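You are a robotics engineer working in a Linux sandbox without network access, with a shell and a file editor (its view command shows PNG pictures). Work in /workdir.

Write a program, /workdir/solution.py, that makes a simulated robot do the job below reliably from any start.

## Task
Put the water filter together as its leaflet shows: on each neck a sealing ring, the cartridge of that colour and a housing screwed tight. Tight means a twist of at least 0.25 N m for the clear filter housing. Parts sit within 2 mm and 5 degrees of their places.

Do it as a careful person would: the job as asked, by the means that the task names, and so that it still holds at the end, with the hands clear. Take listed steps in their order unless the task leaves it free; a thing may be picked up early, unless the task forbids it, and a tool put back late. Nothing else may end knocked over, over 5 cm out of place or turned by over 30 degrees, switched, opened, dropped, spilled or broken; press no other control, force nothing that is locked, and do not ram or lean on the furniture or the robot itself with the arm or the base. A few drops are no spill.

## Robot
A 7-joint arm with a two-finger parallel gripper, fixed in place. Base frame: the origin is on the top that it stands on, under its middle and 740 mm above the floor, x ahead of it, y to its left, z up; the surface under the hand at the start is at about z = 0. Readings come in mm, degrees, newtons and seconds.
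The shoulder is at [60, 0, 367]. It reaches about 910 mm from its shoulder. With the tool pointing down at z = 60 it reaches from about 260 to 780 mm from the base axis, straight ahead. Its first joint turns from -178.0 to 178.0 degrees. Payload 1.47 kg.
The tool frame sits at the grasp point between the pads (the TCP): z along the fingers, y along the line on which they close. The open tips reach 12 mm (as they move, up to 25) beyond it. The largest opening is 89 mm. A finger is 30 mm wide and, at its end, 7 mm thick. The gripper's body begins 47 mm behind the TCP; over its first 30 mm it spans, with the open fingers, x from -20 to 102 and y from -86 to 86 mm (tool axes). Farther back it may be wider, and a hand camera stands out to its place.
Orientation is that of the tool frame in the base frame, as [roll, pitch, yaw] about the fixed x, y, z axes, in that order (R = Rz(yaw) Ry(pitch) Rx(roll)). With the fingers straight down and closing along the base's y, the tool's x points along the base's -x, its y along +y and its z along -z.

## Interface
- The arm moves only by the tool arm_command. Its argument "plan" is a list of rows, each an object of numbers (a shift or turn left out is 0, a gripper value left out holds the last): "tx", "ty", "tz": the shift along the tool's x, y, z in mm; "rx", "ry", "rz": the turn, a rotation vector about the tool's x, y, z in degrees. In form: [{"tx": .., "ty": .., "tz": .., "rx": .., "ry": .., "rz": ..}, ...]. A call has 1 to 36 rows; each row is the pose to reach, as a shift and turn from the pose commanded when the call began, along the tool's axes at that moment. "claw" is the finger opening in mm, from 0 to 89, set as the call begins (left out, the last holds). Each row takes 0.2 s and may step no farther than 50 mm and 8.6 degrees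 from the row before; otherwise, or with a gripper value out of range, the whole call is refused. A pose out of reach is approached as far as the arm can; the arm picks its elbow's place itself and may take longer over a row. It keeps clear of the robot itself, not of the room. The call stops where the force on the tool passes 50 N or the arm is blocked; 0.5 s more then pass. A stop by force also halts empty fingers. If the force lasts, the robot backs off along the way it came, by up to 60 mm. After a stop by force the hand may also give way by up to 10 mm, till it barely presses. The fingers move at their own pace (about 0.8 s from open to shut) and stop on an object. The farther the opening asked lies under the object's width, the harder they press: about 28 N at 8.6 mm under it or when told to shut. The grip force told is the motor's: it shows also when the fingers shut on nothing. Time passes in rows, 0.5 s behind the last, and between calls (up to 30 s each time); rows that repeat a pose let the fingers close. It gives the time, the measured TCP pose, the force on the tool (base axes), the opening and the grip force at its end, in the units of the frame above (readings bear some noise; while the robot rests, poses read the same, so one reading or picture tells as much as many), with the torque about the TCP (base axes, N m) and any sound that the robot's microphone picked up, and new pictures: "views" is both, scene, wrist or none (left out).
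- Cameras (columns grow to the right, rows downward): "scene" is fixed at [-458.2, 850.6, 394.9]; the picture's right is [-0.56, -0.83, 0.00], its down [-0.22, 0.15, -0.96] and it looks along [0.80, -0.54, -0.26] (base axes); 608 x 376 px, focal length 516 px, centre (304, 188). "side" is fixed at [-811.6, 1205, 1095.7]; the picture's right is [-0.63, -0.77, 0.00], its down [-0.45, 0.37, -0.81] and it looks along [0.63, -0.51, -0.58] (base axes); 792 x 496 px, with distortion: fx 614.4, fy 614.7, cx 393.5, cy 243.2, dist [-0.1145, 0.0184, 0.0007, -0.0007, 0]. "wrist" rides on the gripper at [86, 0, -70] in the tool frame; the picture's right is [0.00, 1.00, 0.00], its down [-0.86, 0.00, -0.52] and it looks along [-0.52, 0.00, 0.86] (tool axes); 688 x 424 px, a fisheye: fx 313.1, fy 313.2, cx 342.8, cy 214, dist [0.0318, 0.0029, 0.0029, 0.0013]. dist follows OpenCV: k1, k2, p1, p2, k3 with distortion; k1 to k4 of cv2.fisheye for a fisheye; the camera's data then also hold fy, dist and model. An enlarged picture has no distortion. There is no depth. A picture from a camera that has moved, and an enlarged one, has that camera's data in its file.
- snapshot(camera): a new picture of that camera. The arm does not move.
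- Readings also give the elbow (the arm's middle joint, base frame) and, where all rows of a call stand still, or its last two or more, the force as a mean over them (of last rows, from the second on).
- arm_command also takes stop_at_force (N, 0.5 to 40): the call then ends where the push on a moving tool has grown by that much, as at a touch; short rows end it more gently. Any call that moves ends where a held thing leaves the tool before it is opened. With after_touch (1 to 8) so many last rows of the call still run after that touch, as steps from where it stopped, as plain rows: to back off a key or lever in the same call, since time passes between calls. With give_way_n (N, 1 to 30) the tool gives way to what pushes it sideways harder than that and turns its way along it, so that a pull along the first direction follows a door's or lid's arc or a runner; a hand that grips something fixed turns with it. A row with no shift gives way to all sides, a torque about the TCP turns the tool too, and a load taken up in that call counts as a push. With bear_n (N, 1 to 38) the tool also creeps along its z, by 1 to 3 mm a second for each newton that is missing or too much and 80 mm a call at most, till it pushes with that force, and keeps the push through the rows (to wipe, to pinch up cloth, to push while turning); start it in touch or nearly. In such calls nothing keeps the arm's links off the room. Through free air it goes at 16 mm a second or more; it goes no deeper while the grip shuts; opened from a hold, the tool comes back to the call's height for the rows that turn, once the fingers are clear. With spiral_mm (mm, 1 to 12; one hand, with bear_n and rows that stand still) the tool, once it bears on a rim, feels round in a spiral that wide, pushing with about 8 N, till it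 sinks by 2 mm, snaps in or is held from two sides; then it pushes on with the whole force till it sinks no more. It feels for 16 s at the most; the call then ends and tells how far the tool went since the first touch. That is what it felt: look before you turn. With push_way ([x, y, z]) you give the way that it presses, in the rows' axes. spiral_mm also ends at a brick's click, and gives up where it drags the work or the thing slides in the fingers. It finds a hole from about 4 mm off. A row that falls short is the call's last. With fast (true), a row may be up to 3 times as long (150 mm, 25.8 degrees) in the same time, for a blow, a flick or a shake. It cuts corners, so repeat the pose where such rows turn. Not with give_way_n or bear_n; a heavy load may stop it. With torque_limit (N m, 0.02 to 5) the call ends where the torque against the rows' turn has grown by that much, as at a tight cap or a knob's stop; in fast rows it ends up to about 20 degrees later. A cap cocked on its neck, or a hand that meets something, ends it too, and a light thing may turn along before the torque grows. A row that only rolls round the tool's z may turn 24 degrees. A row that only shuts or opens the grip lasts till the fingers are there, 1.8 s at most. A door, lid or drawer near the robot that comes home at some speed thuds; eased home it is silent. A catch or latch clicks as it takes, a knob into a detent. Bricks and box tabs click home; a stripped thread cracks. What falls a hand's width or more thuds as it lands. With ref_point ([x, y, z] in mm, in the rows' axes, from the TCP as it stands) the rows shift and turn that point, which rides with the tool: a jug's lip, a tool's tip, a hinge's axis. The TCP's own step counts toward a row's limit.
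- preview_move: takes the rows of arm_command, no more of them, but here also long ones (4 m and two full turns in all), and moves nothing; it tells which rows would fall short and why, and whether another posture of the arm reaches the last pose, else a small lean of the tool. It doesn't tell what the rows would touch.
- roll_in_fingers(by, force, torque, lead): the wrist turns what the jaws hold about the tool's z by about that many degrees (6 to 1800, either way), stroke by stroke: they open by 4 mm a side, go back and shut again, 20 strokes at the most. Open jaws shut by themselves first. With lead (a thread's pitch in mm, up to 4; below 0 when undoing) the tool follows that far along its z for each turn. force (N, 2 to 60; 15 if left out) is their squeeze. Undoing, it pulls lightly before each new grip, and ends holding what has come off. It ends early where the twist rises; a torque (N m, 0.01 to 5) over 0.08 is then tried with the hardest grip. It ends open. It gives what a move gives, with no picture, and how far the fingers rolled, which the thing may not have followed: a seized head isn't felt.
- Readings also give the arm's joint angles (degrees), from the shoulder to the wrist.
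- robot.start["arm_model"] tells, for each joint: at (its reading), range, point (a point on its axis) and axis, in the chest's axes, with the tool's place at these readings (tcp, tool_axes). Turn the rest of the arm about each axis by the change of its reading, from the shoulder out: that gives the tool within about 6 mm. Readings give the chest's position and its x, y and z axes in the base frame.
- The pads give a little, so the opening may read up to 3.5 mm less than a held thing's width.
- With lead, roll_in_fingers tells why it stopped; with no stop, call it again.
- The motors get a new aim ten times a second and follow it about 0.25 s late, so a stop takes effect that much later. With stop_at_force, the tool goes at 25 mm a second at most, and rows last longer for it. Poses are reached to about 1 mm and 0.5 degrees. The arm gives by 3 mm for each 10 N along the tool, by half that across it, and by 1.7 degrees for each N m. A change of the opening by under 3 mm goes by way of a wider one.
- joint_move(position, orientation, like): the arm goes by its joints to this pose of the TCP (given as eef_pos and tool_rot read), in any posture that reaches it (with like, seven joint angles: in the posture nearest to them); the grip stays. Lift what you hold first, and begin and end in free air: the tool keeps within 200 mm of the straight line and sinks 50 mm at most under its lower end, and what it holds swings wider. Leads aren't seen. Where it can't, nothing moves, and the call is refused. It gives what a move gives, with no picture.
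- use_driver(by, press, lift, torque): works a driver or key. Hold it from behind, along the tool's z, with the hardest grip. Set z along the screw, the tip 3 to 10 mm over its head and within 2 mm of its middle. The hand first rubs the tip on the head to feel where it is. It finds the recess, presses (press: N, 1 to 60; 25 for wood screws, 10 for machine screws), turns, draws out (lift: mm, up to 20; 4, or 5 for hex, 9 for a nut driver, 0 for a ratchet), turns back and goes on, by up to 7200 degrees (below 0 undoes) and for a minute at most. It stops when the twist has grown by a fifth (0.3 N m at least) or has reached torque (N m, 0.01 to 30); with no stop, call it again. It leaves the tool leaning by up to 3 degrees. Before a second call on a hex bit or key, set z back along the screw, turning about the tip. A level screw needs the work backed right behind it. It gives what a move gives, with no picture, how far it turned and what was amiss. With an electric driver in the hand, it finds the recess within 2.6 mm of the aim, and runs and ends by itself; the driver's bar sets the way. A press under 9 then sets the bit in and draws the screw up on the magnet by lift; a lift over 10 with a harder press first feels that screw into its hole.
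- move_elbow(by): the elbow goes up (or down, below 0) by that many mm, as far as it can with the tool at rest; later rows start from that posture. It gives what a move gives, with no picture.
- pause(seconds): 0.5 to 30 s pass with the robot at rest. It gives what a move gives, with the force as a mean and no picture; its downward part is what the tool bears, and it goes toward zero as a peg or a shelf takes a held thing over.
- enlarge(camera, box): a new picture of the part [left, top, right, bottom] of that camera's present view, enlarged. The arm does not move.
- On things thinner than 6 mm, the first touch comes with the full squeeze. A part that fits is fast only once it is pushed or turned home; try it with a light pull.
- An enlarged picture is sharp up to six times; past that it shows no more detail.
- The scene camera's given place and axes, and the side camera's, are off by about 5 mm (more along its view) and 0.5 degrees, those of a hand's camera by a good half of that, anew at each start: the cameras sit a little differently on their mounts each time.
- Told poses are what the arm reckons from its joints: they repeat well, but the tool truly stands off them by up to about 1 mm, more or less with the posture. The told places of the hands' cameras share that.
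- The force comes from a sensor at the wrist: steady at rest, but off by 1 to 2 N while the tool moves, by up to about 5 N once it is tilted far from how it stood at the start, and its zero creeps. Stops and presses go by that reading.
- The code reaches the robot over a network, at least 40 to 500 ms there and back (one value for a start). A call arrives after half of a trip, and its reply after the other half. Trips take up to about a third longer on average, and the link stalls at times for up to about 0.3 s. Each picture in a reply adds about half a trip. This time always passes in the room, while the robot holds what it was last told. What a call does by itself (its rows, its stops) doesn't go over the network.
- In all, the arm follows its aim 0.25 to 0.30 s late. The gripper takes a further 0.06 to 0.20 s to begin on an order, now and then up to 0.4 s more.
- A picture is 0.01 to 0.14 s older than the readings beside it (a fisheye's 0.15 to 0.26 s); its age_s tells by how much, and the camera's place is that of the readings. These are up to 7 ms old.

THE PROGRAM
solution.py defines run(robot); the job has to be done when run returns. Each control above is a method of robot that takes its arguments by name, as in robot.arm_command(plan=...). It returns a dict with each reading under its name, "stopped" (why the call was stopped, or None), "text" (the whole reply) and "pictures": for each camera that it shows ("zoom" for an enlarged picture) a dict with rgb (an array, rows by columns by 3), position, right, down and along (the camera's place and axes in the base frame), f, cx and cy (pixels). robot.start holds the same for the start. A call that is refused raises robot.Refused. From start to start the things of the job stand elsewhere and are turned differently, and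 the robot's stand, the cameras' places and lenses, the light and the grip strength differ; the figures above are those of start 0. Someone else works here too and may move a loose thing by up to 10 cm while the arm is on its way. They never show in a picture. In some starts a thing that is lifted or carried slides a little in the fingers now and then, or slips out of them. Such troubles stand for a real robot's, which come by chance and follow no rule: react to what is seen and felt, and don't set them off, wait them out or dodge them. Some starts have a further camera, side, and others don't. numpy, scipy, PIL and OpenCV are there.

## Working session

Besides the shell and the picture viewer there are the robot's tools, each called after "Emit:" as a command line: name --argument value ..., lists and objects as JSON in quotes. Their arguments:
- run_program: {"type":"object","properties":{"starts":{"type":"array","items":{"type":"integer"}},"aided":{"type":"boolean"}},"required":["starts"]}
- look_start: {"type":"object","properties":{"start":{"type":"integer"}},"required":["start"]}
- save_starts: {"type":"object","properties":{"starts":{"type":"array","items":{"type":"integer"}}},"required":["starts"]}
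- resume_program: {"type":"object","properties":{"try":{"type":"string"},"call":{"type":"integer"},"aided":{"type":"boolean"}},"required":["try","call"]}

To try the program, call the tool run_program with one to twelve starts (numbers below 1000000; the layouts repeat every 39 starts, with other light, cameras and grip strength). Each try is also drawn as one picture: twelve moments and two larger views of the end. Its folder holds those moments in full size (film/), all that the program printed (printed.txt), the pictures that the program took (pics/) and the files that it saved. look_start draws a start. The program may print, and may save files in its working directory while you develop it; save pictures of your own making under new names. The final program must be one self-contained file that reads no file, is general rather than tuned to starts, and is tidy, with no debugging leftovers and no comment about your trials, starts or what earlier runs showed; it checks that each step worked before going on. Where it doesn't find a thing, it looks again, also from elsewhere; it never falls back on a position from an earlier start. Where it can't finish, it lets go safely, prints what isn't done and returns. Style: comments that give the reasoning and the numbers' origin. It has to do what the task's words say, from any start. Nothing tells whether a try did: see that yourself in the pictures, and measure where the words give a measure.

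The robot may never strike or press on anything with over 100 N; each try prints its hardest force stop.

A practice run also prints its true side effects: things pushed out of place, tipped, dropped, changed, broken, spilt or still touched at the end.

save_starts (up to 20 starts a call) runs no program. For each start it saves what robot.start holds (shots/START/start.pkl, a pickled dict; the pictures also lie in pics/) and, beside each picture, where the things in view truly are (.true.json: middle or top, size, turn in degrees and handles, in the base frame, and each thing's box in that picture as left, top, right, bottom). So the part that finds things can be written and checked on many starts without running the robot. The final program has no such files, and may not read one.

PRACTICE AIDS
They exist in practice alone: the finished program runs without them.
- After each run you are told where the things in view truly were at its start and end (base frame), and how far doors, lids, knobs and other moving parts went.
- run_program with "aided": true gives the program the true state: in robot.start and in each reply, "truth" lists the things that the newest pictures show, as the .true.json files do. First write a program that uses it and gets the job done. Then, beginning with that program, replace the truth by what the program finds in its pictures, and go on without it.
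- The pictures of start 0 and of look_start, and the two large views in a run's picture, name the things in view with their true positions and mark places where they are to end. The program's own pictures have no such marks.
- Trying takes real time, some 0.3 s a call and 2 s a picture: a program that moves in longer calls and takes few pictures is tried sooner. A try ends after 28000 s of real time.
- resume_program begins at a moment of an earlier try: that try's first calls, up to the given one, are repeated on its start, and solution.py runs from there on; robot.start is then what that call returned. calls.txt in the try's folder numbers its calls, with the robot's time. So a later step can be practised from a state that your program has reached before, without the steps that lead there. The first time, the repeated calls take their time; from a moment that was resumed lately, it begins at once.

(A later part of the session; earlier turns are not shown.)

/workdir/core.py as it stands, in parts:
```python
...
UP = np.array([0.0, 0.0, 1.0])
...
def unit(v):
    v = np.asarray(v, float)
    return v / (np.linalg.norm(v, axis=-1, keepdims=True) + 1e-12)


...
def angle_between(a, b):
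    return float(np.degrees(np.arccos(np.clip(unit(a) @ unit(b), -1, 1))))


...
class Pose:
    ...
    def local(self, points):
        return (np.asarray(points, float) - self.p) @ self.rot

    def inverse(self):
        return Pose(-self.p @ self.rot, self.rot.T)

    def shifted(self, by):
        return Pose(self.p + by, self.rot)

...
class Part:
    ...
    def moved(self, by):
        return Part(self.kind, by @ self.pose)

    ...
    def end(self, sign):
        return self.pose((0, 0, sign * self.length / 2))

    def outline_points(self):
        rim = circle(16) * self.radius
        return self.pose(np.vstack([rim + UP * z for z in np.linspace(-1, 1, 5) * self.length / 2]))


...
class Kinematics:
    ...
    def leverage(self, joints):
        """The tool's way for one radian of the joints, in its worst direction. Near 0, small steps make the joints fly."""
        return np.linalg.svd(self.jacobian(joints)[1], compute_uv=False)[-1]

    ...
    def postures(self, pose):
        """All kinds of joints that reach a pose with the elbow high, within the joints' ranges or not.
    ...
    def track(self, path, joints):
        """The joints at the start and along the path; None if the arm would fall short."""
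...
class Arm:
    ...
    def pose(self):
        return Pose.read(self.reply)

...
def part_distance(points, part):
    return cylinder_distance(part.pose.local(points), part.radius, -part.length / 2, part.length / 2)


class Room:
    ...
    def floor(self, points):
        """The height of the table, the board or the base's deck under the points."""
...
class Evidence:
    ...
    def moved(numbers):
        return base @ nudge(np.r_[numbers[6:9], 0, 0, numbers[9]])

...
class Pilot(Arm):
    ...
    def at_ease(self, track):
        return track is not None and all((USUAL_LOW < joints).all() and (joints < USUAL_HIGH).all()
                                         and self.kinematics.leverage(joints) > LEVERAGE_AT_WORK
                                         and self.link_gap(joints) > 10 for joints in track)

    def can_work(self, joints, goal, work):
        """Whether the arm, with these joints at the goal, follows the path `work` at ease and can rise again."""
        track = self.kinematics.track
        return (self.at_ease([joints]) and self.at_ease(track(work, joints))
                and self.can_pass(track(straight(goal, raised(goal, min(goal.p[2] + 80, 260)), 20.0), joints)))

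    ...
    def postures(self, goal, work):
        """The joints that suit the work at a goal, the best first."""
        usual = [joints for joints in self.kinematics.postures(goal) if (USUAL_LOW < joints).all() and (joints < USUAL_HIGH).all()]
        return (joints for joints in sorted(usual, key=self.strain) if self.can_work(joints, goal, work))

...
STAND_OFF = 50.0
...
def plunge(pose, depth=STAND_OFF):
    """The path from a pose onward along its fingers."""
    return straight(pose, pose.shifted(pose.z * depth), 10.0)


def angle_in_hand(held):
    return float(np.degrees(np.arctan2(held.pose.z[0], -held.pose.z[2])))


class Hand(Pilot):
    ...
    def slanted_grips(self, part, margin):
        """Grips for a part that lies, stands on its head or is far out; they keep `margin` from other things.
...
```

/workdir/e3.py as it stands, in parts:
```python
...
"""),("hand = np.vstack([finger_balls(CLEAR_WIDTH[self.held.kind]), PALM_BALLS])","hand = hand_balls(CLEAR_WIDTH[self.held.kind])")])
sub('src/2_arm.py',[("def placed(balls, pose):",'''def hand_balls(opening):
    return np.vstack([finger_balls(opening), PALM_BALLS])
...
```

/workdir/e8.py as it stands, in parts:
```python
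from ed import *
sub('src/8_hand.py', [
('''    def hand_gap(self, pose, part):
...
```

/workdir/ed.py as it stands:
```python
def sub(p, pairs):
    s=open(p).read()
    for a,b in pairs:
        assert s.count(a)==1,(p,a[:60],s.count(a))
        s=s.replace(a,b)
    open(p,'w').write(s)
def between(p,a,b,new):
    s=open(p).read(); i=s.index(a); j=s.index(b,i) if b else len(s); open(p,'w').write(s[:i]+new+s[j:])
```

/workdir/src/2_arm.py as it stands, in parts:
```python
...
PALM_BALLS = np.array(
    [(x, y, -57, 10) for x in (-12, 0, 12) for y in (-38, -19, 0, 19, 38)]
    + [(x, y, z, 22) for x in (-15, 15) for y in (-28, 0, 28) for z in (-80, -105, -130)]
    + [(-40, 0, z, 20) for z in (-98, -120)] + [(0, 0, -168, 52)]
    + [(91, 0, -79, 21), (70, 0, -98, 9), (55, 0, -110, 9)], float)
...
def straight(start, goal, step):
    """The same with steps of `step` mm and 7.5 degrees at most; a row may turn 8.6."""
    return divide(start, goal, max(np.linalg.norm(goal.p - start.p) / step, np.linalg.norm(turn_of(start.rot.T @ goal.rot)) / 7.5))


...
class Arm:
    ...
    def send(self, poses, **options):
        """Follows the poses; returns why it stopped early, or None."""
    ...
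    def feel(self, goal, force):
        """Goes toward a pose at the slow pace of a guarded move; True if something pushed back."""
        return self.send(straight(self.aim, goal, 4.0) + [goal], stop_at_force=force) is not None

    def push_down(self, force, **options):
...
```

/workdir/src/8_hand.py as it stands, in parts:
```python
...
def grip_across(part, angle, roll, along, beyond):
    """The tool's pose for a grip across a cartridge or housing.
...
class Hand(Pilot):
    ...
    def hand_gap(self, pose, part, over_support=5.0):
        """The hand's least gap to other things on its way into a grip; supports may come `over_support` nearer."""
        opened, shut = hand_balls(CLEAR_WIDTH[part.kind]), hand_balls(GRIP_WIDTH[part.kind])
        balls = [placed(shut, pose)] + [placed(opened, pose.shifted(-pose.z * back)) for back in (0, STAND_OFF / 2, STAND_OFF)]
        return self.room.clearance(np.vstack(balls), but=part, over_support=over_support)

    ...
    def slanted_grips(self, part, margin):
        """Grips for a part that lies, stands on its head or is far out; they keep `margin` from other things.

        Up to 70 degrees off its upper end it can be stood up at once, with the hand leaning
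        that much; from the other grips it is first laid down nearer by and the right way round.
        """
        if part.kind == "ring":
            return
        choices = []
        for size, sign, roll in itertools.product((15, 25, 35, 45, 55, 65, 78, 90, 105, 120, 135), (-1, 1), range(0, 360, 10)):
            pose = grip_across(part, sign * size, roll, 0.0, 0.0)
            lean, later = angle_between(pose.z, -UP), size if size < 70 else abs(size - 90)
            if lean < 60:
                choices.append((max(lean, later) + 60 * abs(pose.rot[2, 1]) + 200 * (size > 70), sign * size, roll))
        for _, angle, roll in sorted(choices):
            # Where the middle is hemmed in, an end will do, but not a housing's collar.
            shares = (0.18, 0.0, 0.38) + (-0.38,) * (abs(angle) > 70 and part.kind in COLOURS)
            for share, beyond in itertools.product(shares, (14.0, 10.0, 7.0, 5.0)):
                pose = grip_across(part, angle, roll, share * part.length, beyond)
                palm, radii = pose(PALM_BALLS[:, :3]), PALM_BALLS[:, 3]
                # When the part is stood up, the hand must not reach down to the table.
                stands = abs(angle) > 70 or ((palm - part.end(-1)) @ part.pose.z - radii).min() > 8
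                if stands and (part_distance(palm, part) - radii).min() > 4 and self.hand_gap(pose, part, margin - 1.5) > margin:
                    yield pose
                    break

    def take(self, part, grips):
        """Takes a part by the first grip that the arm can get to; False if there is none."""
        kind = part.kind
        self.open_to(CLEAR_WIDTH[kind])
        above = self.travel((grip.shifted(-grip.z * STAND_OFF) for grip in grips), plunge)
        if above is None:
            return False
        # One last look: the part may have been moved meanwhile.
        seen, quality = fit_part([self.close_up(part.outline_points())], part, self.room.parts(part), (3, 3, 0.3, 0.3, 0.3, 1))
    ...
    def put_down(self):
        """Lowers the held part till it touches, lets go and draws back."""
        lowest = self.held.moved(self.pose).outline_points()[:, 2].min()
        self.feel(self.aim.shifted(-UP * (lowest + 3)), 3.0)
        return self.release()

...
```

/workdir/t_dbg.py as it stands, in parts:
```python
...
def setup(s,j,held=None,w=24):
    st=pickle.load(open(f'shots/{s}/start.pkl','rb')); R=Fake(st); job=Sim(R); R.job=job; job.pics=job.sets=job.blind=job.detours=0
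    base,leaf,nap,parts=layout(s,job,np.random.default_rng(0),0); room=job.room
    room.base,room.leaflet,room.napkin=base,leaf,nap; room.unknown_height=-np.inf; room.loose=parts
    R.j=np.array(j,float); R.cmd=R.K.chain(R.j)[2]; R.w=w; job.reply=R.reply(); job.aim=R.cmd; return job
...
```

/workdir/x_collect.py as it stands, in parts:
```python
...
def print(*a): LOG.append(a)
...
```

View /workdir/runs/032_start59/film.png

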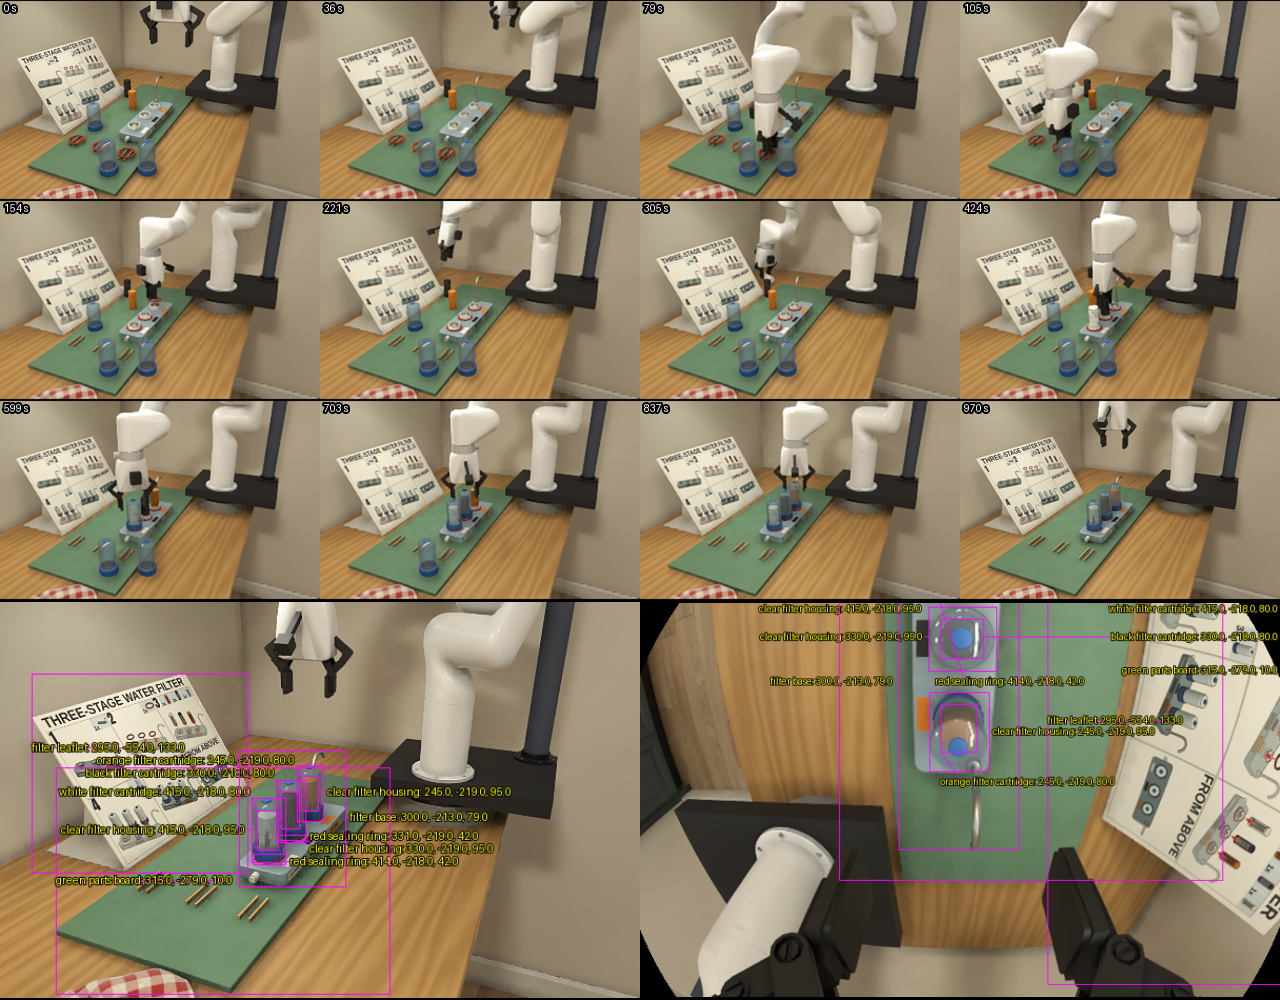

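```bash
cd /workdir && grep -v "None$" runs/032_start59/log.txt | grep "| P" | cut -c1-260 | awk '{print}' | sed 's/J \[[^]]*\]//' | head -40; sed -n 170,260p runs/032_start59/log.txt | cut -c1-210
```

```text
  58    78  111   feel (P[ 509.  -183.5   44.3]/y90.0/l0) -> True | P[ 509.2 -183.1   45. ]/y90.2/l0 w23.9 F [ 0.1 -0.3  0.4]  stopped in row 14: the force on the tool changed by as much as was asked; the commanded pose no
  65    87  133   feel (P[ 393.8 -219.6   77.1]/y90.2/l1) -> True | P[ 393.5 -219.7   81.4]/y90.3/l1 w11.2 F [-0.6  0.2  0.9]  stopped in row 8: the force on the tool changed by as much as was asked; the commanded p
  79   105  159   feel (P[ 509.2 -278.7   44.6]/y-90.0/l0) -> True | P[ 509.6 -278.8   45. ]/y-90.1/l0 w23.9 F [0.1 0.2 0.8]  stopped in row 14: the force on the tool changed by as much as was asked; the commanded pose now
  86   118  188   feel (P[ 351.1 -219.    76.4]/y89.9/l1) -> True | P[ 351.  -219.    81.2]/y89.8/l0 w10.8 F [-0.1 -0.4  1.1]  stopped in row 8: the force on the tool changed by as much as was asked; the commanded p
 110   158  265   feel (P[ 235.4 -237.4   76.3]/y150.0/l3) -> True | P[ 235.2 -237.4   82. ]/y150.0/l3 w10.8 F [0.2 0.  0.7]  stopped in row 7: the force on the tool passed its limit at 50 N (the readings are from after th
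 198   307  480   feel (P[ -57.2 -527.1   30.8]/y-120.2/l13) -> True | P[ -57.4 -528.2   32.9]/y-120.3/l13 w31.9 F [0.  0.4 0.8]  stopped in row 7: the force on the tool changed by as much as was asked; the commanded pose 
 221   346  527   feel (P[ -47.2 -489.7   62. ]/y-75.7/l55) -> True | P[ -47.2 -490.    64.3]/y-75.5/l55 w31.3 F [ 0.3  0.3 -0.3]  stopped in row 7: the force on the tool changed by as much as was asked; the command
 309   494  757   feel (P[ 415.  -220.6  131.3]/y89.9/l0) -> True | P[ 415.1 -219.8  137.4]/y89.9/l0 w47.1 F [0.1 0.  0.8]  stopped in row 23: the force on the tool changed by as much as was asked; the commanded pos
 359   657 1013   feel (P[ 330.  -218.8  131.4]/y90.0/l0) -> True | P[ 329.9 -218.7  137.5]/y90.0/l0 w47.7 F [ 0.4 -0.7 -0.4]  stopped in row 23: the force on the tool changed by as much as was asked; the commanded 
 413   827 1326   feel (P[ 245.2 -218.8  131.7]/y90.2/l0) -> True | P[ 245.  -219.   137.7]/y90.1/l0 w48.7 F [0.6 0.6 0.7]  stopped in row 23: the force on the tool changed by as much as was asked; the commanded pos
 139   201  329   joint_move [  68.4 -464.8  265.9] [-18. -20. -69. 141. -54.  34. -57.] [-9.  3. -1.] None None None
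 140   203  331   joint_move [  68.7 -464.5  249.6] [-52.  -5. -36. 142. -28.  26. -27.] [-2.  2. -2.] None None None
 141   204  332   joint_move [  71.1 -445.9  149.6] [-86.  10.  -2. 142.   1.  18.  -1.] [ 2.  6. -1.] None None None
 143   207  334   travel  -> P[  70.3 -445.6  143.9]/y-88.7/l10 | P[  69.9 -445.2  144.5]/y-88.7/l10 w45.3 F [-0.2  0.6  0.1] J [-86.  10.  -3. 143.   1.  17.  -1.] None
 144   207  336   pic enlarge
 144   207  339   measure_part (white@[  67.  -473.9   16.7]/[-6. 57. -1.], 0.81)
 144   207  339   bore_shade  -> (1.00, 0.12)
 144   207  339   bore_shade  -> None
 144   207  339  >take (white@[  67.  -473.9   16.7]/[  6. -57.   1.])
 144   207  339   travel  -> None | P[  69.9 -445.2  144.5]/y-88.7/l10 w45.3 F [-0.2  0.6  0.1] J [-86.  10.  -3. 143.   1.  17.  -1.] None
 144   207  339  take  -> False
 144   207  339  >take (white@[  67.  -473.9   16.7]/[  6. -57.   1.])
 144   207  343   travel  -> None | P[  69.9 -445.2  144.5]/y-88.7/l10 w45.3 F [-0.2  0.6  0.1] J [-86.  10.  -3. 143.   1.  17.  -1.] None
 144   207  343  take  -> False
 144   207  343  >take (white@[  67.  -473.9   16.7]/[  6. -57.   1.])
 144   207  348   travel  -> None | P[  69.9 -445.2  144.5]/y-88.7/l10 w45.3 F [-0.2  0.6  0.1] J [-86.  10.  -3. 143.   1.  17.  -1.] None
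 144   207  348  take  -> False
 144   207  348 !fit Trouble('there is no way to grip the white cartridge')
 144   207  348 >let_go ()
 145   221  359 >survey ()
 147   224  361  travel  -> P[-115.3 -284.6  293.7]/y-121.6/l10 | P[-115.5 -283.4  292.5]/y-121.5/l10 w45.3 F [ 0.5 -0.1  0.1] J [-104.  -17.  -17.  138.   -5.   68.    4.] None
 148   225  362  claw (89.00) -> None | P[-115.5 -283.5  292.4]/y-121.5/l10 w88.3 F [ 0.3  0.  -0.1] J [-104.  -17.  -17.  138.   -5.   68.    4.] None
 149   225  365  pic snapshot
 151   228  367  travel  -> P[ -40.4 -341.2  314.6]/y-106.4/l20 | P[ -40.3 -341.1  314.2]/y-106.4/l20 w88.3 F [-0.1  0.3  0.1] J [-98. -37.  -9. 158.  -8.  39.   6.] None
 152   228  369  pic snapshot
 154   230  372  travel  -> P[ 156.8 -371.2  314.6]/y-75.4/l20 | P[ 156.9 -370.7  314. ]/y-75.5/l20 w88.3 F [ 0.   0.3 -0.1] J [-76. -30.   1. 154.   1.  36.  -0.] None
 155   230  374  pic snapshot
 157   232  376  travel  -> P[ 217.1 -287.8  314.9]/y-61.4/l5 | P[ 216.7 -287.1  314.8]/y-61.3/l5 w88.3 F [0.1 0.  0.3] J [-67. -32.   5. 149.   3.  58.  -3.] None
 158   232  378  pic snapshot
 160   236  381  travel  -> P[ 409.4 -164.6  314.6]/y-25.2/l20 | P[ 409.  -164.3  313.8]/y-25.2/l20 w88.3 F [ 0.2 -0.2 -0.1] J [-45. -31.  20. 153.  17.  37. -12.] None
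 161   236  383  pic snapshot
 163   238  385  travel  -> P[ 417.3 -352.8  314.6]/y-44.6/l20 | P[ 416.8 -353.   314.3]/y-44.8/l20 w88.3 F [0.3 0.5 0.1] J [-60.  -6.  15. 132.   2.  33.  -2.] None
 164   238  387  pic snapshot
 166   241  389  travel  -> P[ 661.8 -389.9  314.6]/y-32.9/l20 | P[ 661.7 -389.8  313.7]/y-32.9/l20 w88.3 F [ 0.2  0.1 -0.3] J [-46.  37.  18.  76. -15.  49.   8.] None
 167   241  392  pic snapshot
 169   244  394  travel  -> P[ 656.5 -143.1  314.6]/y-13.5/l20 | P[ 656.3 -143.   313.7]/y-13.6/l20 w88.3 F [ 0.4 -0.1  0. ] J [-41.  17.  30. 107. -13.  39.   9.] None
 170   244  396  pic snapshot
 170   244  398  find_leaflet  -> P[ 290.4 -460.6    0. ]/y-179.3/l0
 170   244  398  find_napkin  -> ([ 825.  -242.5    0. ], 125.22)
 170   244  399  find_base  -> P[ 330.3 -219.2    0. ]/y-179.7/l0
 172   252  405  travel  -> P[ 324.1 -222.8  212. ]/y-143.9/l0 | P[ 323.8 -223.3  211.6]/y-143.9/l0 w88.3 F [ 0.3 -0.2 -0.1] J [-60. -14.  21. 152.   8.  42.  98.] None
 173   252  407  pic enlarge
 175   256  410  travel  -> P[ 336.3 -223.1  212. ]/y-38.9/l0 | P[ 336.4 -223.7  211.5]/y-38.8/l0 w88.3 F [0.2 0.  0. ] J [-46. -11.   7. 150.   2.  42.  -2.] None
 176   256  412  pic enlarge
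 178   260  415  travel  -> P[ 333.4 -211.3  212. ]/y66.1/l0 | P[ 333.1 -211.2  212.1]/y66.1/l0 w88.3 F [ 0.4 -0.3  0.2] J [ -35.  -13.   -2.  152.   -1.   41. -103.] None
 179   260  417  pic enlarge
 179   260  418  fit_base  -> (P[ 330.2 -218.4    0.2]/y-180.0/l0, 0.99)
 179   260  419  find_parts  -> ((housing@[ 617.  -191.8   59.6]/[ 1.  1. 57.], 0.77), (housing@[ 429.5 -373.2   60.7]/[-2. -2. 57.], 0.77), (housing@[ 559.  -100.6   50.8]/[-1. -1. 57.], 0.69))
 179   260  420  find_parts  -> ((white@[  70.7 -475.2   21.6]/[  8. -57.   2.], 0.70))
 179   260  420  find_parts  -> ((black@[ 125.9 -410.7   54.7]/[-3.  1. 57.], 0.82))
 179   260  421  find_parts  -> ((orange@[ 231.4 -326.3   52.7]/[-2. -3. 57.], 0.72))
 179   260  421 >fit (white, 0)
 179   260  421  >examine (white@[  70.7 -475.2   21.6]/[  8. -57.   2.])
 182   274  431   travel  -> P[  52.2 -444.6  141.3]/y121.3/l20 | P[  52.2 -445.1  141.7]/y121.2/l20 w88.3 F [0.3 0.  0.1] J [-84.  11.  -5. 144.  53.  14.  99.] None
 183   274  433   pic enlarge
 185   280  439   travel  -> P[  70.1 -446.3  143.1]/y-88.7/l10 | P[  70.3 -446.5  143.3]/y-88.6/l10 w88.3 F [0.1 0.  0.1] J [-89.  11.   0. 143.  -0.  17.  -0.] None
 186   280  441   pic enlarge
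 186   280  442   measure_part (white@[  66.4 -474.1   15.8]/[  5. -57.   0.], 0.89)
 186   280  442   bore_shade  -> (-1.00, 0.24)
 186   280  442   bore_shade  -> None
 186   280  442  >take (white@[  66.4 -474.1   15.8]/[  5. -57.   0.])
 187   282  443   claw (44.00) -> None | P[  70.3 -446.4  143.1]/y-88.6/l10 w43.7 F [ 0.2  0.1 -0.1] J [-89.  11.   0. 143.  -0.  16.  -0.] None
 187   282  443   travel  -> None | P[  70.3 -446.4  143.1]/y-88.6/l10 w43.7 F [ 0.2  0.1 -0.1] J [-89.  11.   0. 143.  -0.  16.  -0.] None
 187   282  443  take  -> False
 187   282  443  >take (white@[  66.4 -474.1   15.8]/[  5. -57.   0.])
 189   290  450   travel  -> P[  53.6 -458.8   81. ]/y97.2/l16 | P[  53.1 -458.7   80.7]/y97.3/l15 w43.7 F [ 0.3 -0.5  0. ] J [-75.  33. -20. 117.  25.  48. 152.] None
 190   290  453   pic enlarge
 190   290  453   fit_part  -> (white@[  66.6 -473.7   15.9]/[  5. -57.   0.], 0.95)
 192   294  457   feel (P[  61.3 -447.3   32.9]/y97.2/l16) -> False | P[  62.1 -447.6   32.9]/y97.2/l15 w43.7 F [ 0.5 -0.1  0.2] J [-77.  38. -16. 118.  28.  42. 150.] None
 193   296  460   claw (0.00) -> None | P[  61.8 -447.5   33. ]/y97.2/l15 w31.9 F [-0.2 -0.2 -0.1] J [-77.  38. -16. 118.  28.  42. 150.] None
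 193   296  460  take  -> True
 193   296  460  >set_down ()
 195   304  472   travel  -> P[ -56.  -526.3   53.4]/y-120.0/l12 | P[ -55.8 -526.2   53. ]/y-120.4/l12 w31.9 F [ 0.4  0.2 -0.4] J [-94.  37.  -7. 122.   1.  10.  20.] None
 196   304  474   pic enlarge
 196   304  474   fit_part  -> (white@[ -41.1 -502.2   35.4]/[30. 49.  1.], 1.00)
 196   304  474   held white@[-29.5   0.   11.4]/[-56.  -0. -12.] => white@[-31.2  -0.5  11.3]/[-56.  -1. -13.]
 198   307  480   feel (P[ -57.2 -527.1   30.8]/y-120.2/l13) -> True | P[ -57.4 -528.2   32.9]/y-120.3/l13 w31.9 F [0.  0.4 0.8] J [-94.  41.  -7. 120.   2.   8.  20.] stopped in row 7: the force on the tool ch
 198   307  480   >release ()
 199   309  481    claw (44.00) -> None | P[ -57.4 -528.2   32.8]/y-120.3/l13 w43.7 F [0.3 0.1 0.3] J [-94.  41.  -7. 120.   2.   8.  20.] None
 200   311  482   release  -> white@[ -42.8 -504.2   15.1]/[30. 49.  0.]
 200   311  482  set_down  -> white@[ -42.8 -504.2   15.1]/[30. 49.  0.]
 200   311  482  >examine (white@[ -42.8 -504.2   15.1]/[30. 49.  0.])
 202   313  485   travel  -> P[ -58.8 -536.2  134.8]/y-116.5/l20 | P[ -58.6 -536.   135.6]/y-116.6/l20 w43.7 F [ 0.2 -0.5  0.3] J [-100.   44.   -6.   83.    9.   72.    8.] None
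 203   313  487   pic enlarge
 205   319  492   travel  -> P[ -19.1 -477.5  134.8]/y48.5/l20 | P[ -18.7 -477.4  135.1]/y48.3/l20 w43.7 F [0.5 0.5 0. ] J [-105.   17.    4.  136.  -50.   15. -103.] None
 206   319  493   pic enlarge
 206   319  494   measure_part (white@[ -42.6 -504.3   15.4]/[29. 49. -0.], 0.98)
 206   319  494   bore_shade  -> (-1.00, 0.46)
 206   319  494   bore_shade  -> (1.00, 0.00)
 206   319  494  >take (white@[ -42.6 -504.3   15.4]/[29. 49. -0.])
 206   319  494   travel  -> None | P[ -18.7 -477.4  135.1]/y48.3/l20 w43.7 F [0.5 0.5 0. ] J [-105.   17.    4.  136.  -50.   15. -103.] None
```

```bash
cd /workdir && grep -n "passed its limit" runs/032_start59/log.txt | cut -c1-700; sed -n 112,150p runs/032_start59/log.txt | cut -c1-200; grep -h "passed its limit" runs/0*/log.txt | cut -c1-200
```

```text
136: 110   158  265   feel (P[ 235.4 -237.4   76.3]/y150.0/l3) -> True | P[ 235.2 -237.4   82. ]/y150.0/l3 w10.8 F [0.2 0.  0.7] J [ 32.  32. -70. 156.  66.  33. 112.] stopped in row 7: the force on the tool passed its limit at 50 N (the readings are from after the stop); the commanded pose is now the measured one
  89   121  195 >fit (ring, 2)
  89   121  195  >examine (ring@[ 530.9 -373.8   21.3]/[ 0. -0. 57.])
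  91   125  198   travel  -> P[ 523.6 -374.6  146. ]/y6.6/l0 | P[ 523.9 -374.6  145.7]/y6.7/l0 w23.9 F [ 0.1 -0.3  0. ] J [-52.  38.  16.  96. -14.  48. -37.] None
  92   125  200   pic enlarge
  94   129  203   travel  -> P[ 530.  -366.5  146. ]/y-83.4/l0 | P[ 529.9 -366.8  145.8]/y-83.5/l0 w23.9 F [ 0.1  0.2 -0.1] J [-36.  37.  -2.  96.   2.  47.  44.] None
  95   129  206   pic enlarge
  95   129  206   measure_part (ring@[ 530.3 -373.6   22.1]/[ 0. -0. 57.], 1.00)
  95   129  206  >take (ring@[ 530.3 -373.6   22.1]/[ 0. -0. 57.])
  97   132  208   travel  -> P[ 551.6 -373.6   94.9]/y-90.0/l0 | P[ 551.5 -373.3   95. ]/y-90.0/l0 w23.9 F [-0.1  0.   0.2] J [-36.  46.  -2.  90.   2.  44.  52.] None
  98   132  210   pic enlarge
  98   132  210   fit_part  -> (ring@[ 530.5 -373.6   22.1]/[ 0. -0. 57.], 1.00)
 100   136  214   feel (P[ 551.8 -373.6   43.9]/y-90.0/l0) -> False | P[ 552.1 -373.6   45. ]/y-90.0/l0 w23.9 F [0.2 0.2 2.5] J [-36.  52.  -2.  88.   2.  40.  52.] None
 101   138  217   claw (0.00) -> None | P[ 552.1 -373.7   44.9]/y-90.0/l0 w10.8 F [0.  0.1 2.7] J [-36.  52.  -2.  88.   2.  40.  52.] None
 101   138  217  take  -> True
 101   138  217  >place (2)
 103   146  246   joint_move [ 397.5 -328.   167.7] [ -0.  37. -45. 105.  13.  68.  76.] [ 0. -6. -1.] None None None
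 104   148  249   joint_move [ 278.8 -302.7  225.8] [ 35.  44. -88. 128.  26.  70.  99.] [-3. -4.  2.] None None None
 105   150  251   joint_move [ 234.5 -236.9  284.1] [  68.   53. -130.  151.   40.   74.  121.] [3. 4. 0.] None None None
 107   154  256   travel  -> P[ 234.5 -237.   101.2]/y150.0/l0 | P[ 234.5 -237.5  101.3]/y150.1/l0 w10.8 F [0.  0.2 0.3] J [ 40.  29. -81. 159.  63.  32. 112.] None
 107   154  256   >align (2, 76.00)
 108   154  258    pic enlarge
 108   154  259    fit_part  -> (ring@[ 245.5 -218.8   79.4]/[-3.  1. 57.], 1.00)
 108   154  259    held ring@[ 0.  21.3 23. ]/[  0.   0. -57.] => ring@[-0.2 21.7 21.9]/[  3.  -1. -57.]
 108   154  259    fit_base  -> (P[ 330.3 -218.3    0.2]/y-179.9/l0, 0.97)
 110   158  265   feel (P[ 235.4 -237.4   76.3]/y150.0/l3) -> True | P[ 235.2 -237.4   82. ]/y150.0/l3 w10.8 F [0.2 0.  0.7] J [ 32.  32. -70. 156.  66.  33. 112.] stopped in row 7: the force on the t
 110   158  265   >release ()
 111   158  267    claw (24.00) -> None | P[ 235.2 -237.3   82. ]/y150.0/l3 w23.9 F [0.  0.1 0.5] J [ 32.  32. -70. 156.  66.  33. 112.] None
 112   160  269   release  -> ring@[ 245.2 -218.3   60. ]/[-0. -0. 57.]
 112   160  269  place  -> ring@[ 245.2 -218.3   60. ]/[-0. -0. 57.]
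 112   160  269  >sits_home (ring@[ 245.2 -218.3   60. ]/[-0. -0. 57.], 2)
 113   160  271   pic enlarge
 113   160  271   fit_part  -> (ring@[ 245.8 -218.6   46.1]/[ 6.  3. 57.], 0.82)
 113   160  271  sits_home  -> False
 113   160  271  >examine (ring@[ 245.2 -218.3   60. ]/[-0. -0. 57.])
 115   163  276   joint_move [334.    2.4 198.4] [ 48.  -7. -71. 147.  26.  67. 110.] [9. 3. 6.] None None None
 116   165  278   joint_move [321.6 -63.2 185.8] [ 17. -12. -48. 153.  17.  57.  99.] [2. 1. 4.] None None None
 117   166  279   joint_move [ 298.3 -137.8  183.8] [-16. -17. -24. 159.   9.  47.  88.] [2. 5. 3.] None None None
 118   168  280   joint_move [ 249.  -212.   184.9] [-48. -22.  -0. 165.  -0.  37.  77.] [-1. -1.  0.] None None None
 120   170  281   travel  -> P[ 249.4 -212.3  184.7]/y-124.7/l0 | P[ 249.3 -212.8  184.9]/y-124.7/l0 w23.9 F [0.  0.4 0.2] J [-48. -22.  -0. 165.  -1.  37.  77.] None
  79   130  193   feel (P[   9.8 -223.7   76.6]/y105.1/l4) -> True | P[  10.6 -224.1   81.2]/y105.9/l2 w10.9 F [ 0.5 -1.1  0.3] J [-82.  -2. -18. 176.  13.   6. 141.] stopped in row 3: the force on th
 175   260  320   feel (P[ 121.4 -214.2   77.1]/y-165.3/l1) -> True | P[ 121.3 -213.3   81.2]/y-165.2/l1 w11.2 F [ 0.1 -0.5  1.2] J [  1. -14. -97. 172. -68.  15. 137.] stopped in row 4: the force on 
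 177   262  326   feel (P[ 121.4 -214.2   77.1]/y-165.3/l1) -> True | P[ 122.1 -214.2   81.4]/y-165.1/l0 w11.2 F [0.5 0.2 2.3] J [  2. -12. -96. 172. -63.  13. 134.] stopped in row 4: the force on the
 110   158  265   feel (P[ 235.4 -237.4   76.3]/y150.0/l3) -> True | P[ 235.2 -237.4   82. ]/y150.0/l3 w10.8 F [0.2 0.  0.7] J [ 32.  32. -70. 156.  66.  33. 112.] stopped in row 7: the force on the t
```

```bash
cd /workdir && export OMP_NUM_THREADS=1 OPENBLAS_NUM_THREADS=1 && grep -n "housing@\[ *76\|housing@\[ *77" runs/018_start28/log.txt | cut -c1-200 | head -5; grep -A12 ">take (housing@\[ *76" runs/018_start28/log.txt | cut -c1-220 | head -30; cat > t_x.py <<'EOF'
from t_dbg import *
for s in (5,28):
    job=setup(s,[-30,30,0,100,0,50,0],w=62); room=job.room; K=job.kinematics
    w=max([p for p in room.loose if p.kind=='housing'],key=lambda p:p.pose.p[0]); print(w.pose.p,w.pose.z*57,room.board.local(w.pose.p))
    g=list(job.slanted_grips(w,6.5)); print(len(g))
    for p in g:
        a=p.shifted(-p.z*STAND_OFF); P=list(K.postures(a))
        if P: print(p.p,p.z*57,round(angle_in_hand(w.moved(p.inverse()))),P[0],round(K.leverage(P[0])),job.at_ease([P[0]]),job.at_ease(K.track(plunge(a),P[0])),job.can_work(P[0],a,plunge(a)))
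EOF
timeout 300 python3 t_x.py | head -60
```

```text
31:  35    44   66  find_parts  -> ((housing@[ 769.9 -475.1   19.3]/[ 50. -28.  -7.], 0.81), (housing@[ 618.3 -425.5   61.5]/[-1. -1. 57.], 0.77), (housing@[664.6 -92.3  53.3]/[-1. -2. 57.], 0.72))
184: 148   198  319  find_parts  -> ((housing@[ 619.1 -425.5   61.1]/[ 0. -1. 57.], 0.77), (housing@[664.7 -92.1  53.3]/[-1. -2. 57.], 0.69), (housing@[ 768.2 -473.1   23.2]/[ 50. -27.  -4.], 0.69))
427: 327   602  985  >examine (housing@[ 768.2 -473.1   23.2]/[ 50. -27.  -4.])
432: 333   609  995   measure_part (housing@[ 766.4 -472.5   23.5]/[ 51. -27.  -1.], 0.90)
433: 333   609  995  >take (housing@[ 766.4 -472.5   23.5]/[ 51. -27.  -1.])
 333   609  995  >take (housing@[ 766.4 -472.5   23.5]/[ 51. -27.  -1.])
 334   611  996   claw (62.00) -> None | P[ 738.  -411.5  127.8]/y-63.8/l30 w61.6 F [-0.4  0.3 -0.5] J [ -9.  74. -40.  53.  26.  37.  32.] None
 334   611  996   travel  -> None | P[ 738.  -411.5  127.8]/y-63.8/l30 w61.6 F [-0.4  0.3 -0.5] J [ -9.  74. -40.  53.  26.  37.  32.] None
 334   611  996  take  -> False
 334   611  996  >take (housing@[ 766.4 -472.5   23.5]/[ 51. -27.  -1.])
 335   611  997   claw (62.00) -> None | P[ 738.  -411.5  127.8]/y-63.8/l30 w61.6 F [-0.6  0.1 -0.5] J [ -9.  74. -40.  53.  26.  37.  32.] None
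 335   611  998   travel  -> None | P[ 738.  -411.5  127.8]/y-63.8/l30 w61.6 F [-0.6  0.1 -0.5] J [ -9.  74. -40.  53.  26.  37.  32.] None
 335   611  998  take  -> False
 335   611  998 !fit Trouble('there is no way to grip the housing')
 335   611  998 >let_go ()
 336   615 1001 >survey ()
 337   615 1003  move_elbow [ 726.8 -389.3  171.5] [-14.  59. -20.  66.  -5.  34.  46.] [-6. -1.  1.] None None None
 339   619 1006  travel  -> P[ 655.9 -138.3  314.6]/y-13.1/l20 | P[ 655.2 -138.   314.1]/y-13.0/l20 w61.6 F [ 0.2  0.2 -0.3] J [-14.  14.   1. 108.  -0.  38.   0.] None
 340   620 1007  claw (89.00) -> None | P[ 655.2 -138.2  314. ]/y-13.1/l20 w88.4 F [ 0.1  0.2 -0.2] J [-14.  14.   1. 108.  -0.  38.   0.] None
 341   620 1009  pic snapshot
 343   623 1011  travel  -> P[ 661.6 -384.9  314.6]/y-32.6/l20 | P[ 661.6 -385.1  314.9]/y-32.7/l20 w88.8 F [-0.1  0.2  0. ] J [-28.  35.  -6.  77.   5.  48.  -3.] None
 344   623 1012  pic snapshot
--
 368   651 1055  >take (housing@[ 767.4 -472.8   25.2]/[ 51. -27.   0.])
 369   655 1057   claw (62.00) -> None | P[ 699.7 -468.6  126.2]/y-3.7/l30 w61.6 F [ 0.  -0.1 -0.4] J [-58.  74.  39.  53. -25.  37. -32.] None
 369   655 1057   travel  -> None | P[ 699.7 -468.6  126.2]/y-3.7/l30 w61.6 F [ 0.  -0.1 -0.4] J [-58.  74.  39.  53. -25.  37. -32.] None
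 369   655 1057  take  -> False
 369   655 1057  >take (housing@[ 767.4 -472.8   25.2]/[ 51. -27.   0.])
 370   656 1057   claw (62.00) -> None | P[ 699.7 -468.6  126.2]/y-3.7/l30 w61.6 F [ 0.  -0.1 -0.8] J [-58.  74.  39.  53. -25.  37. -32.] None
 370   656 1059   travel  -> None | P[ 699.7 -468.6  126.2]/y-3.7/l30 w61.6 F [ 0.  -0.1 -0.8] J [-58.  74.  39.  53. -25.  37. -32.] None
 370   656 1059  take  -> False
 370   656 1059 !fit Trouble('there is no way to grip the housing')
 370   656 1059 >let_go ()
 371   659 1061 >survey ()
 372   659 1062  move_elbow [ 675.5 -467.7  170.9] [-52.  59.  19.  66.   6.  34. -46.] [ 1. -7.  1.] None None None
[ 752. -460.   25.] [ 48. -31.   0.] [-437.  181.   25.]
90
[ 764. -468.   33.] [ 24. -16. -49.] -120 [-34.  80.   1.  41.  -0.  29. 179.] 32 False False False
[ 764. -468.   33.] [ 24. -16. -49.] 120 [-34.  80.   1.  41.  -0.  29.  -1.] 32 True False False
[ 763. -469.   33.] [ 29.  -8. -49.] -120 [-36.  82.   2.  38.  17.  31. 167.] 28 False False False
[ 764. -466.   33.] [ 19. -23. -49.] -120 [ -31.   81.   -1.   39.  -16.   30. -169.] 30 False False False
[ 763. -469.   33.] [ 29.  -8. -49.] 120 [-36.  82.   2.  38.  17.  31. -13.] 28 False False False
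[ 764. -466.   33.] [ 19. -23. -49.] 120 [-31.  81.  -1.  39. -16.  30.  11.] 30 False False False
[ 760. -465.   34.] [ 34. -22. -40.] 135 [-31.  74.  -0.  65.  27.  -4. -25.] 47 True False False
[ 758. -470.   38.] [ 33.  -1. -46.] -120 [-39.  83.   3.  36.  31.  36. 157.] 25 False False False
[ 763. -462.   38.] [ 15. -30. -46.] -120 [ -29.   81.    1.   38.  -36.   35. -157.] 29 False False False
[ 758. -470.   38.] [ 33.  -1. -46.] 120 [-39.  83.   3.  36.  31.  36. -23.] 25 False False False
[ 763. -462.   38.] [ 15. -30. -46.] 120 [-29.  81.   1.  38. -36.  35.  23.] 29 False False False
[ 759. -466.   34.] [ 38. -16. -40.] 135 [-32.  74.   1.  58.  65.   5. -58.] 34 True False False
[ 761. -464.   34.] [ 30. -28. -40.] 135 [-36.  74.  -1.  58. -64.   4.  56.] 33 True False False
[ 754. -467.   37.] [ 41. -10. -38.] 135 [-36.  73.   4.  58.  77.  13. -66.] 39 True False False
[ 759. -459.   37.] [ 26. -34. -38.] 135 [-33.  73.  -2.  58. -79.  13.  66.] 38 True False False
[ 768. -473.   25.] [ 51. -26.   0.] [-453.  194.   25.]
84
[ 795. -485.   34.] [ 33. -25. -40.] 135 [-34.  87.  -1.  40. -14.   7.   3.] 37 True False False
[ 775. -472.   37.] [ 30. -31. -38.] 135 [-36.  78.   2.  51. -71.   9.  49.] 35 True False False
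```

```bash
cd /workdir && cat > e9.py <<'EOF'
from ed import *
between('src/8_hand.py', '''        choices = []
        for size, sign, roll in itertools.product((15,''', '    def take(self, part, grips):', '''        choices = []
        for size, sign, roll in itertools.product((15, 25, 35, 45, 55, 65, 78, 90, 105, 120, 135, 145), (-1, 1), range(0, 360, 10)):
            pose = grip_across(part, sign * size, roll, 0.0, 0.0)
            lean, later = angle_between(pose.z, -UP), size if size < 70 else abs(size - 90)
            # Where the middle is hemmed in or out of reach, an end will do, but not a housing's collar.
            shares = (0.18, 0.0, 0.38) if size < 70 else (0.0, -0.12 if part.kind == "housing" else -0.38, 0.38)
            if lean < 60:
                cost = max(lean, later) + 60 * abs(pose.rot[2, 1]) + 200 * (size > 70)
                choices += [(cost + 12 * rank, sign * size, roll, share) for rank, share in enumerate(shares)]
        for _, angle, roll, share in sorted(choices):
            for beyond in (14.0, 10.0, 7.0, 5.0):
                pose = grip_across(part, angle, roll, share * part.length, beyond)
                palm, radii = pose(PALM_BALLS[:, :3]), PALM_BALLS[:, 3]
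                # When the part is stood up, the hand must not reach down to the table.
                stands = abs(angle) > 70 or ((palm - part.end(-1)) @ part.pose.z - radii).min() > 8
                if stands and (part_distance(palm, part) - radii).min() > 4 and self.hand_gap(pose, part, margin - 1.5) > margin:
                    yield pose
                    break

''')
sub('src/2_arm.py', [
('''        """Goes toward a pose at the slow pace of a guarded move; True if something pushed back."""
        return self.send(straight(self.aim, goal, 4.0) + [goal], stop_at_force=force) is not None
''', '''        """Goes toward a pose in a guarded move, the last 10 mm at 7 mm a second; True if something pushed back."""
        way = goal.p - self.aim.p
        near = goal.shifted(-unit(way) * min(10.0, np.linalg.norm(way)))
        return self.send(straight(self.aim, near, 4.5) + straight(near, goal, 1.4) + [goal], stop_at_force=force) is not None
'''),
])
sub('src/8_hand.py', [
('''        lowest = self.held.moved(self.pose).outline_points()[:, 2].min()
        self.feel(self.aim.shifted(-UP * (lowest + 3)), 3.0)
''', '''        points = self.held.moved(self.pose).outline_points()
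        self.feel(self.aim.shifted(-UP * ((points[:, 2] - self.room.floor(points)).min() + 5)), 3.0)
'''),
])
EOF
python3 e9.py && ./build.sh && export OMP_NUM_THREADS=1 OPENBLAS_NUM_THREADS=1 && timeout 300 python3 t_x.py | head -60; grep -A8 ">take (housing@\[ *76" runs/018_start28/log.txt | cut -c1-220 | tail -22
```

```text
[ 752. -460.   25.] [ 48. -31.   0.] [-437.  181.   25.]
261
[ 748. -458.   33.] [ 24. -16. -49.] -120 [-34.  73.   1.  56.  -0.  22. 179.] 55 False False False
[ 748. -458.   33.] [ 24. -16. -49.] 120 [-34.  73.   1.  56.  -0.  22.  -1.] 55 True False False
[ 748. -459.   33.] [ 29.  -8. -49.] -120 [-35.  74.  -1.  53.  25.  25. 161.] 51 True False False
[ 749. -456.   33.] [ 19. -23. -49.] -120 [ -33.   73.    1.   54.  -25.   24. -162.] 52 False False False
[ 748. -459.   33.] [ 29.  -8. -49.] 120 [-35.  74.  -1.  53.  25.  25. -19.] 51 True False False
[ 749. -456.   33.] [ 19. -23. -49.] 120 [-33.  73.   1.  54. -25.  24.  18.] 52 True False False
[ 738. -451.   33.] [ 24. -16. -49.] -120 [-34.  69.   1.  62.  -0.  18. 179.] 65 False False False
[ 738. -451.   33.] [ 24. -16. -49.] 120 [-34.  69.   1.  62.  -0.  18.  -1.] 65 True False False
[ 744. -455.   34.] [ 34. -22. -40.] 135 [-35.  69.   0.  74.  -8.  -9.   7.] 57 True True True
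[ 737. -452.   33.] [ 29.  -8. -49.] -120 [-35.  70.   1.  60.  26.  22. 159.] 58 True False False
[ 739. -450.   33.] [ 19. -23. -49.] -120 [ -32.   70.    0.   61.  -26.   21. -160.] 59 True False False
[ 737. -452.   33.] [ 29.  -8. -49.] 120 [-35.  70.   1.  60.  26.  22. -21.] 58 True False False
[ 739. -450.   33.] [ 19. -23. -49.] 120 [-32.  70.   0.  61. -26.  21.  20.] 59 True False False
[ 743. -454.   32.] [ 39. -25. -33.] 145 [ -33.   74.   -0.   52.  174.    0. -174.] 40 False False False
[ 743. -460.   38.] [ 33.  -1. -46.] -120 [-38.  74.  -0.  51.  42.  31. 149.] 48 True False False
[ 748. -452.   38.] [ 15. -30. -46.] -120 [ -29.   73.   -1.   53.  -40.   30. -151.] 49 True False False
[ 743. -460.   38.] [ 33.  -1. -46.] 120 [-38.  74.  -0.  51.  42.  31. -31.] 48 True False False
[ 748. -452.   38.] [ 15. -30. -46.] 120 [-29.  73.  -1.  53. -40.  30.  29.] 49 True False False
[ 743. -456.   34.] [ 38. -16. -40.] 135 [-29.  70.  -2.  63.  83.   6. -72.] 30 False False False
[ 745. -454.   34.] [ 30. -28. -40.] 135 [-36.  70.  -2.  63. -79.   3.  70.] 27 False False False
[ 736. -450.   31.] [ 34. -22. -40.] 135 [-35.  68.   0.  77.  -6. -11.   5.] 58 True True True
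[ 742. -455.   32.] [ 42. -21. -32.] 145 [-40.  75.  -0.  73. -28. -26.  29.] 44 True False False
[ 736. -449.   30.] [ 39. -25. -33.] 145 [ -33.   71.   -0.   57.  175.    3. -176.] 44 False False False
[ 732. -453.   38.] [ 33.  -1. -46.] -120 [-37.  70.  -1.  58.  46.  29. 145.] 54 True False False
[ 738. -445.   38.] [ 15. -30. -46.] -120 [ -30.   70.    0.   59.  -45.   28. -146.] 55 True False False
[ 732. -453.   38.] [ 33.  -1. -46.] 120 [-37.  70.  -1.  58.  46.  29. -35.] 54 True False False
[ 738. -445.   38.] [ 15. -30. -46.] 120 [-30.  70.   0.  59. -45.  28.  34.] 55 True False False
[ 733. -450.   34.] [ 38. -16. -40.] 135 [-36.  68.  10.  67.  79.  -0. -78.] 23 False False False
[ 735. -447.   34.] [ 30. -28. -40.] 135 [-33.  68.  -8.  66. -81.  -0.  78.] 22 False False False
[ 739. -457.   37.] [ 41. -10. -38.] 135 [-41.  69.  12.  65.  78.   9. -74.] 34 True True True
[ 744. -449.   37.] [ 26. -34. -38.] 135 [-27.  69. -13.  65. -79.   7.  74.] 32 True True True
[ 777. -476.   34.] [ 34. -22. -40.] 135 [-33.  78.   0.  56.   5.   1.  -5.] 58 True False False
[ 732. -449.   32.] [ 42. -21. -32.] 145 [ -33.   68.   -0.   64.  145.   10. -137.] 36 True False False
[ 776. -477.   34.] [ 38. -16. -40.] 135 [-32.  79.  -0.  50.  52.   8. -44.] 39 True False False
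[ 778. -475.   34.] [ 30. -28. -40.] 135 [-35.  79.  -1.  51. -48.   6.  40.] 39 True False False
[ 729. -450.   37.] [ 41. -10. -38.] 135 [-30.  66.  -6.  69.  99.  18. -80.] 41 True True True
[ 771. -478.   37.] [ 41. -10. -38.] 135 [-34.  79.  -2.  49.  72.  17. -56.] 41 True False False
[ 776. -471.   37.] [ 26. -34. -38.] 135 [-32.  78.  -2.  50. -67.  14.  54.] 40 True False False
[ 768. -473.   25.] [ 51. -26.   0.] [-453.  194.   25.]
217
[ 764. -471.   33.] [ 25. -13. -49.] 120 [-34.  83.  -1.  37.   9.  31. -13.] 25 False False False
[ 765. -470.   33.] [ 22. -21. -49.] 120 [-33.  81.  -0.  41. -12.  28.   1.] 33 True False False
[ 754. -464.   33.] [ 22. -21. -49.] 120 [-33.  75.  -0.  51. -14.  23.   3.] 49 True False False
[ 763. -465.   38.] [ 18. -28. -46.] 120 [-32.  79.   2.  44. -36.  29.  17.] 39 True False False
[ 752. -460.   38.] [ 18. -28. -46.] 120 [-32.  74.   1.  53. -39.  26.  21.] 50 True False False
[ 795. -485.   34.] [ 33. -25. -40.] 135 [-34.  87.  -1.  40. -14.   7.   3.] 37 True False False
[ 793. -481.   37.] [ 30. -31. -38.] 135 [-34.  85.  -1.  40. -50.  11.  31.] 34 True False False
 438   752 1180   claw (62.00) -> None | P[ 738.3 -411.6  126.3]/y-63.7/l30 w61.6 F [-0.5  0.4 -0.1] J [-11.  73. -35.  54.  20.  36.  34.] None
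 438   752 1183   travel  -> None | P[ 738.3 -411.6  126.3]/y-63.7/l30 w61.6 F [-0.5  0.4 -0.1] J [-11.  73. -35.  54.  20.  36.  34.] None
 438   752 1183  take  -> False
 438   752 1183 !fit Trouble('there is no way to grip the housing')
 438   752 1183 >let_go ()
 439   756 1187 >survey ()
 441   759 1190  travel  -> P[ 655.4 -137.9  314.6]/y-13.0/l20 | P[ 656.2 -137.2  313.9]/y-13.2/l20 w61.6 F [-0.2 -0.1  0.1] J [  9.  16. -24. 108.  10.  38.  -6.] None
 442   760 1191  claw (89.00) -> None | P[ 656.2 -137.4  313.8]/y-13.2/l20 w88.4 F [ 0.   0.4 -0.4] J [  9.  16. -24. 108.  10.  38.  -6.] None
--
 504   845 1308  >take (housing@[ 766.3 -472.5   23.8]/[ 51. -27.  -1.])
 505   847 1310   claw (62.00) -> None | P[ 738.7 -411.7  125.7]/y-63.7/l30 w61.6 F [-0.2  0.6 -0.1] J [-10.  74. -36.  53.  21.  36.  34.] None
 505   847 1310   travel  -> None | P[ 738.7 -411.7  125.7]/y-63.7/l30 w61.6 F [-0.2  0.6 -0.1] J [-10.  74. -36.  53.  21.  36.  34.] None
 505   847 1310  take  -> False
 505   847 1310  >take (housing@[ 766.3 -472.5   23.8]/[ 51. -27.  -1.])
 506   848 1310   claw (62.00) -> None | P[ 738.7 -411.8  125.7]/y-63.7/l30 w61.6 F [-0.5  0.6 -0.3] J [-10.  74. -36.  53.  21.  36.  34.] None
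 508   853 1317   travel  -> P[ 732.3 -436.1   70. ]/y-9.2/l47 | P[ 732.3 -436.1   70.4]/y-9.2/l47 w61.6 F [-0.1  0.6 -0.6] J [-16.  76. -24.  68.  11.  -4.  -5.] None
 509   853 1318   pic enlarge
 509   853 1318   fit_part  -> (housing@[ 766.6 -472.2   23.7]/[ 51. -27.  -1.], 0.95)
 511   857 1322   feel (P[ 757.6 -462.6   35.9]/y-9.2/l47) -> False | P[ 758.  -462.1   36.5]/y-8.8/l47 w61.6 F [-0.2  0.3 -0.2] J [-24.  94. -27.  36.  10.   8.  -1.] None
 512   859 1324   claw (0.00) -> None | P[ 758.  -462.1   36.6]/y-8.8/l47 w48.8 F [-0.6  0.5 -0.4] J [-24.  94. -27.  36.  10.   8.  -1.] None
 512   859 1324  take  -> True
 512   859 1324  >set_down ()
```

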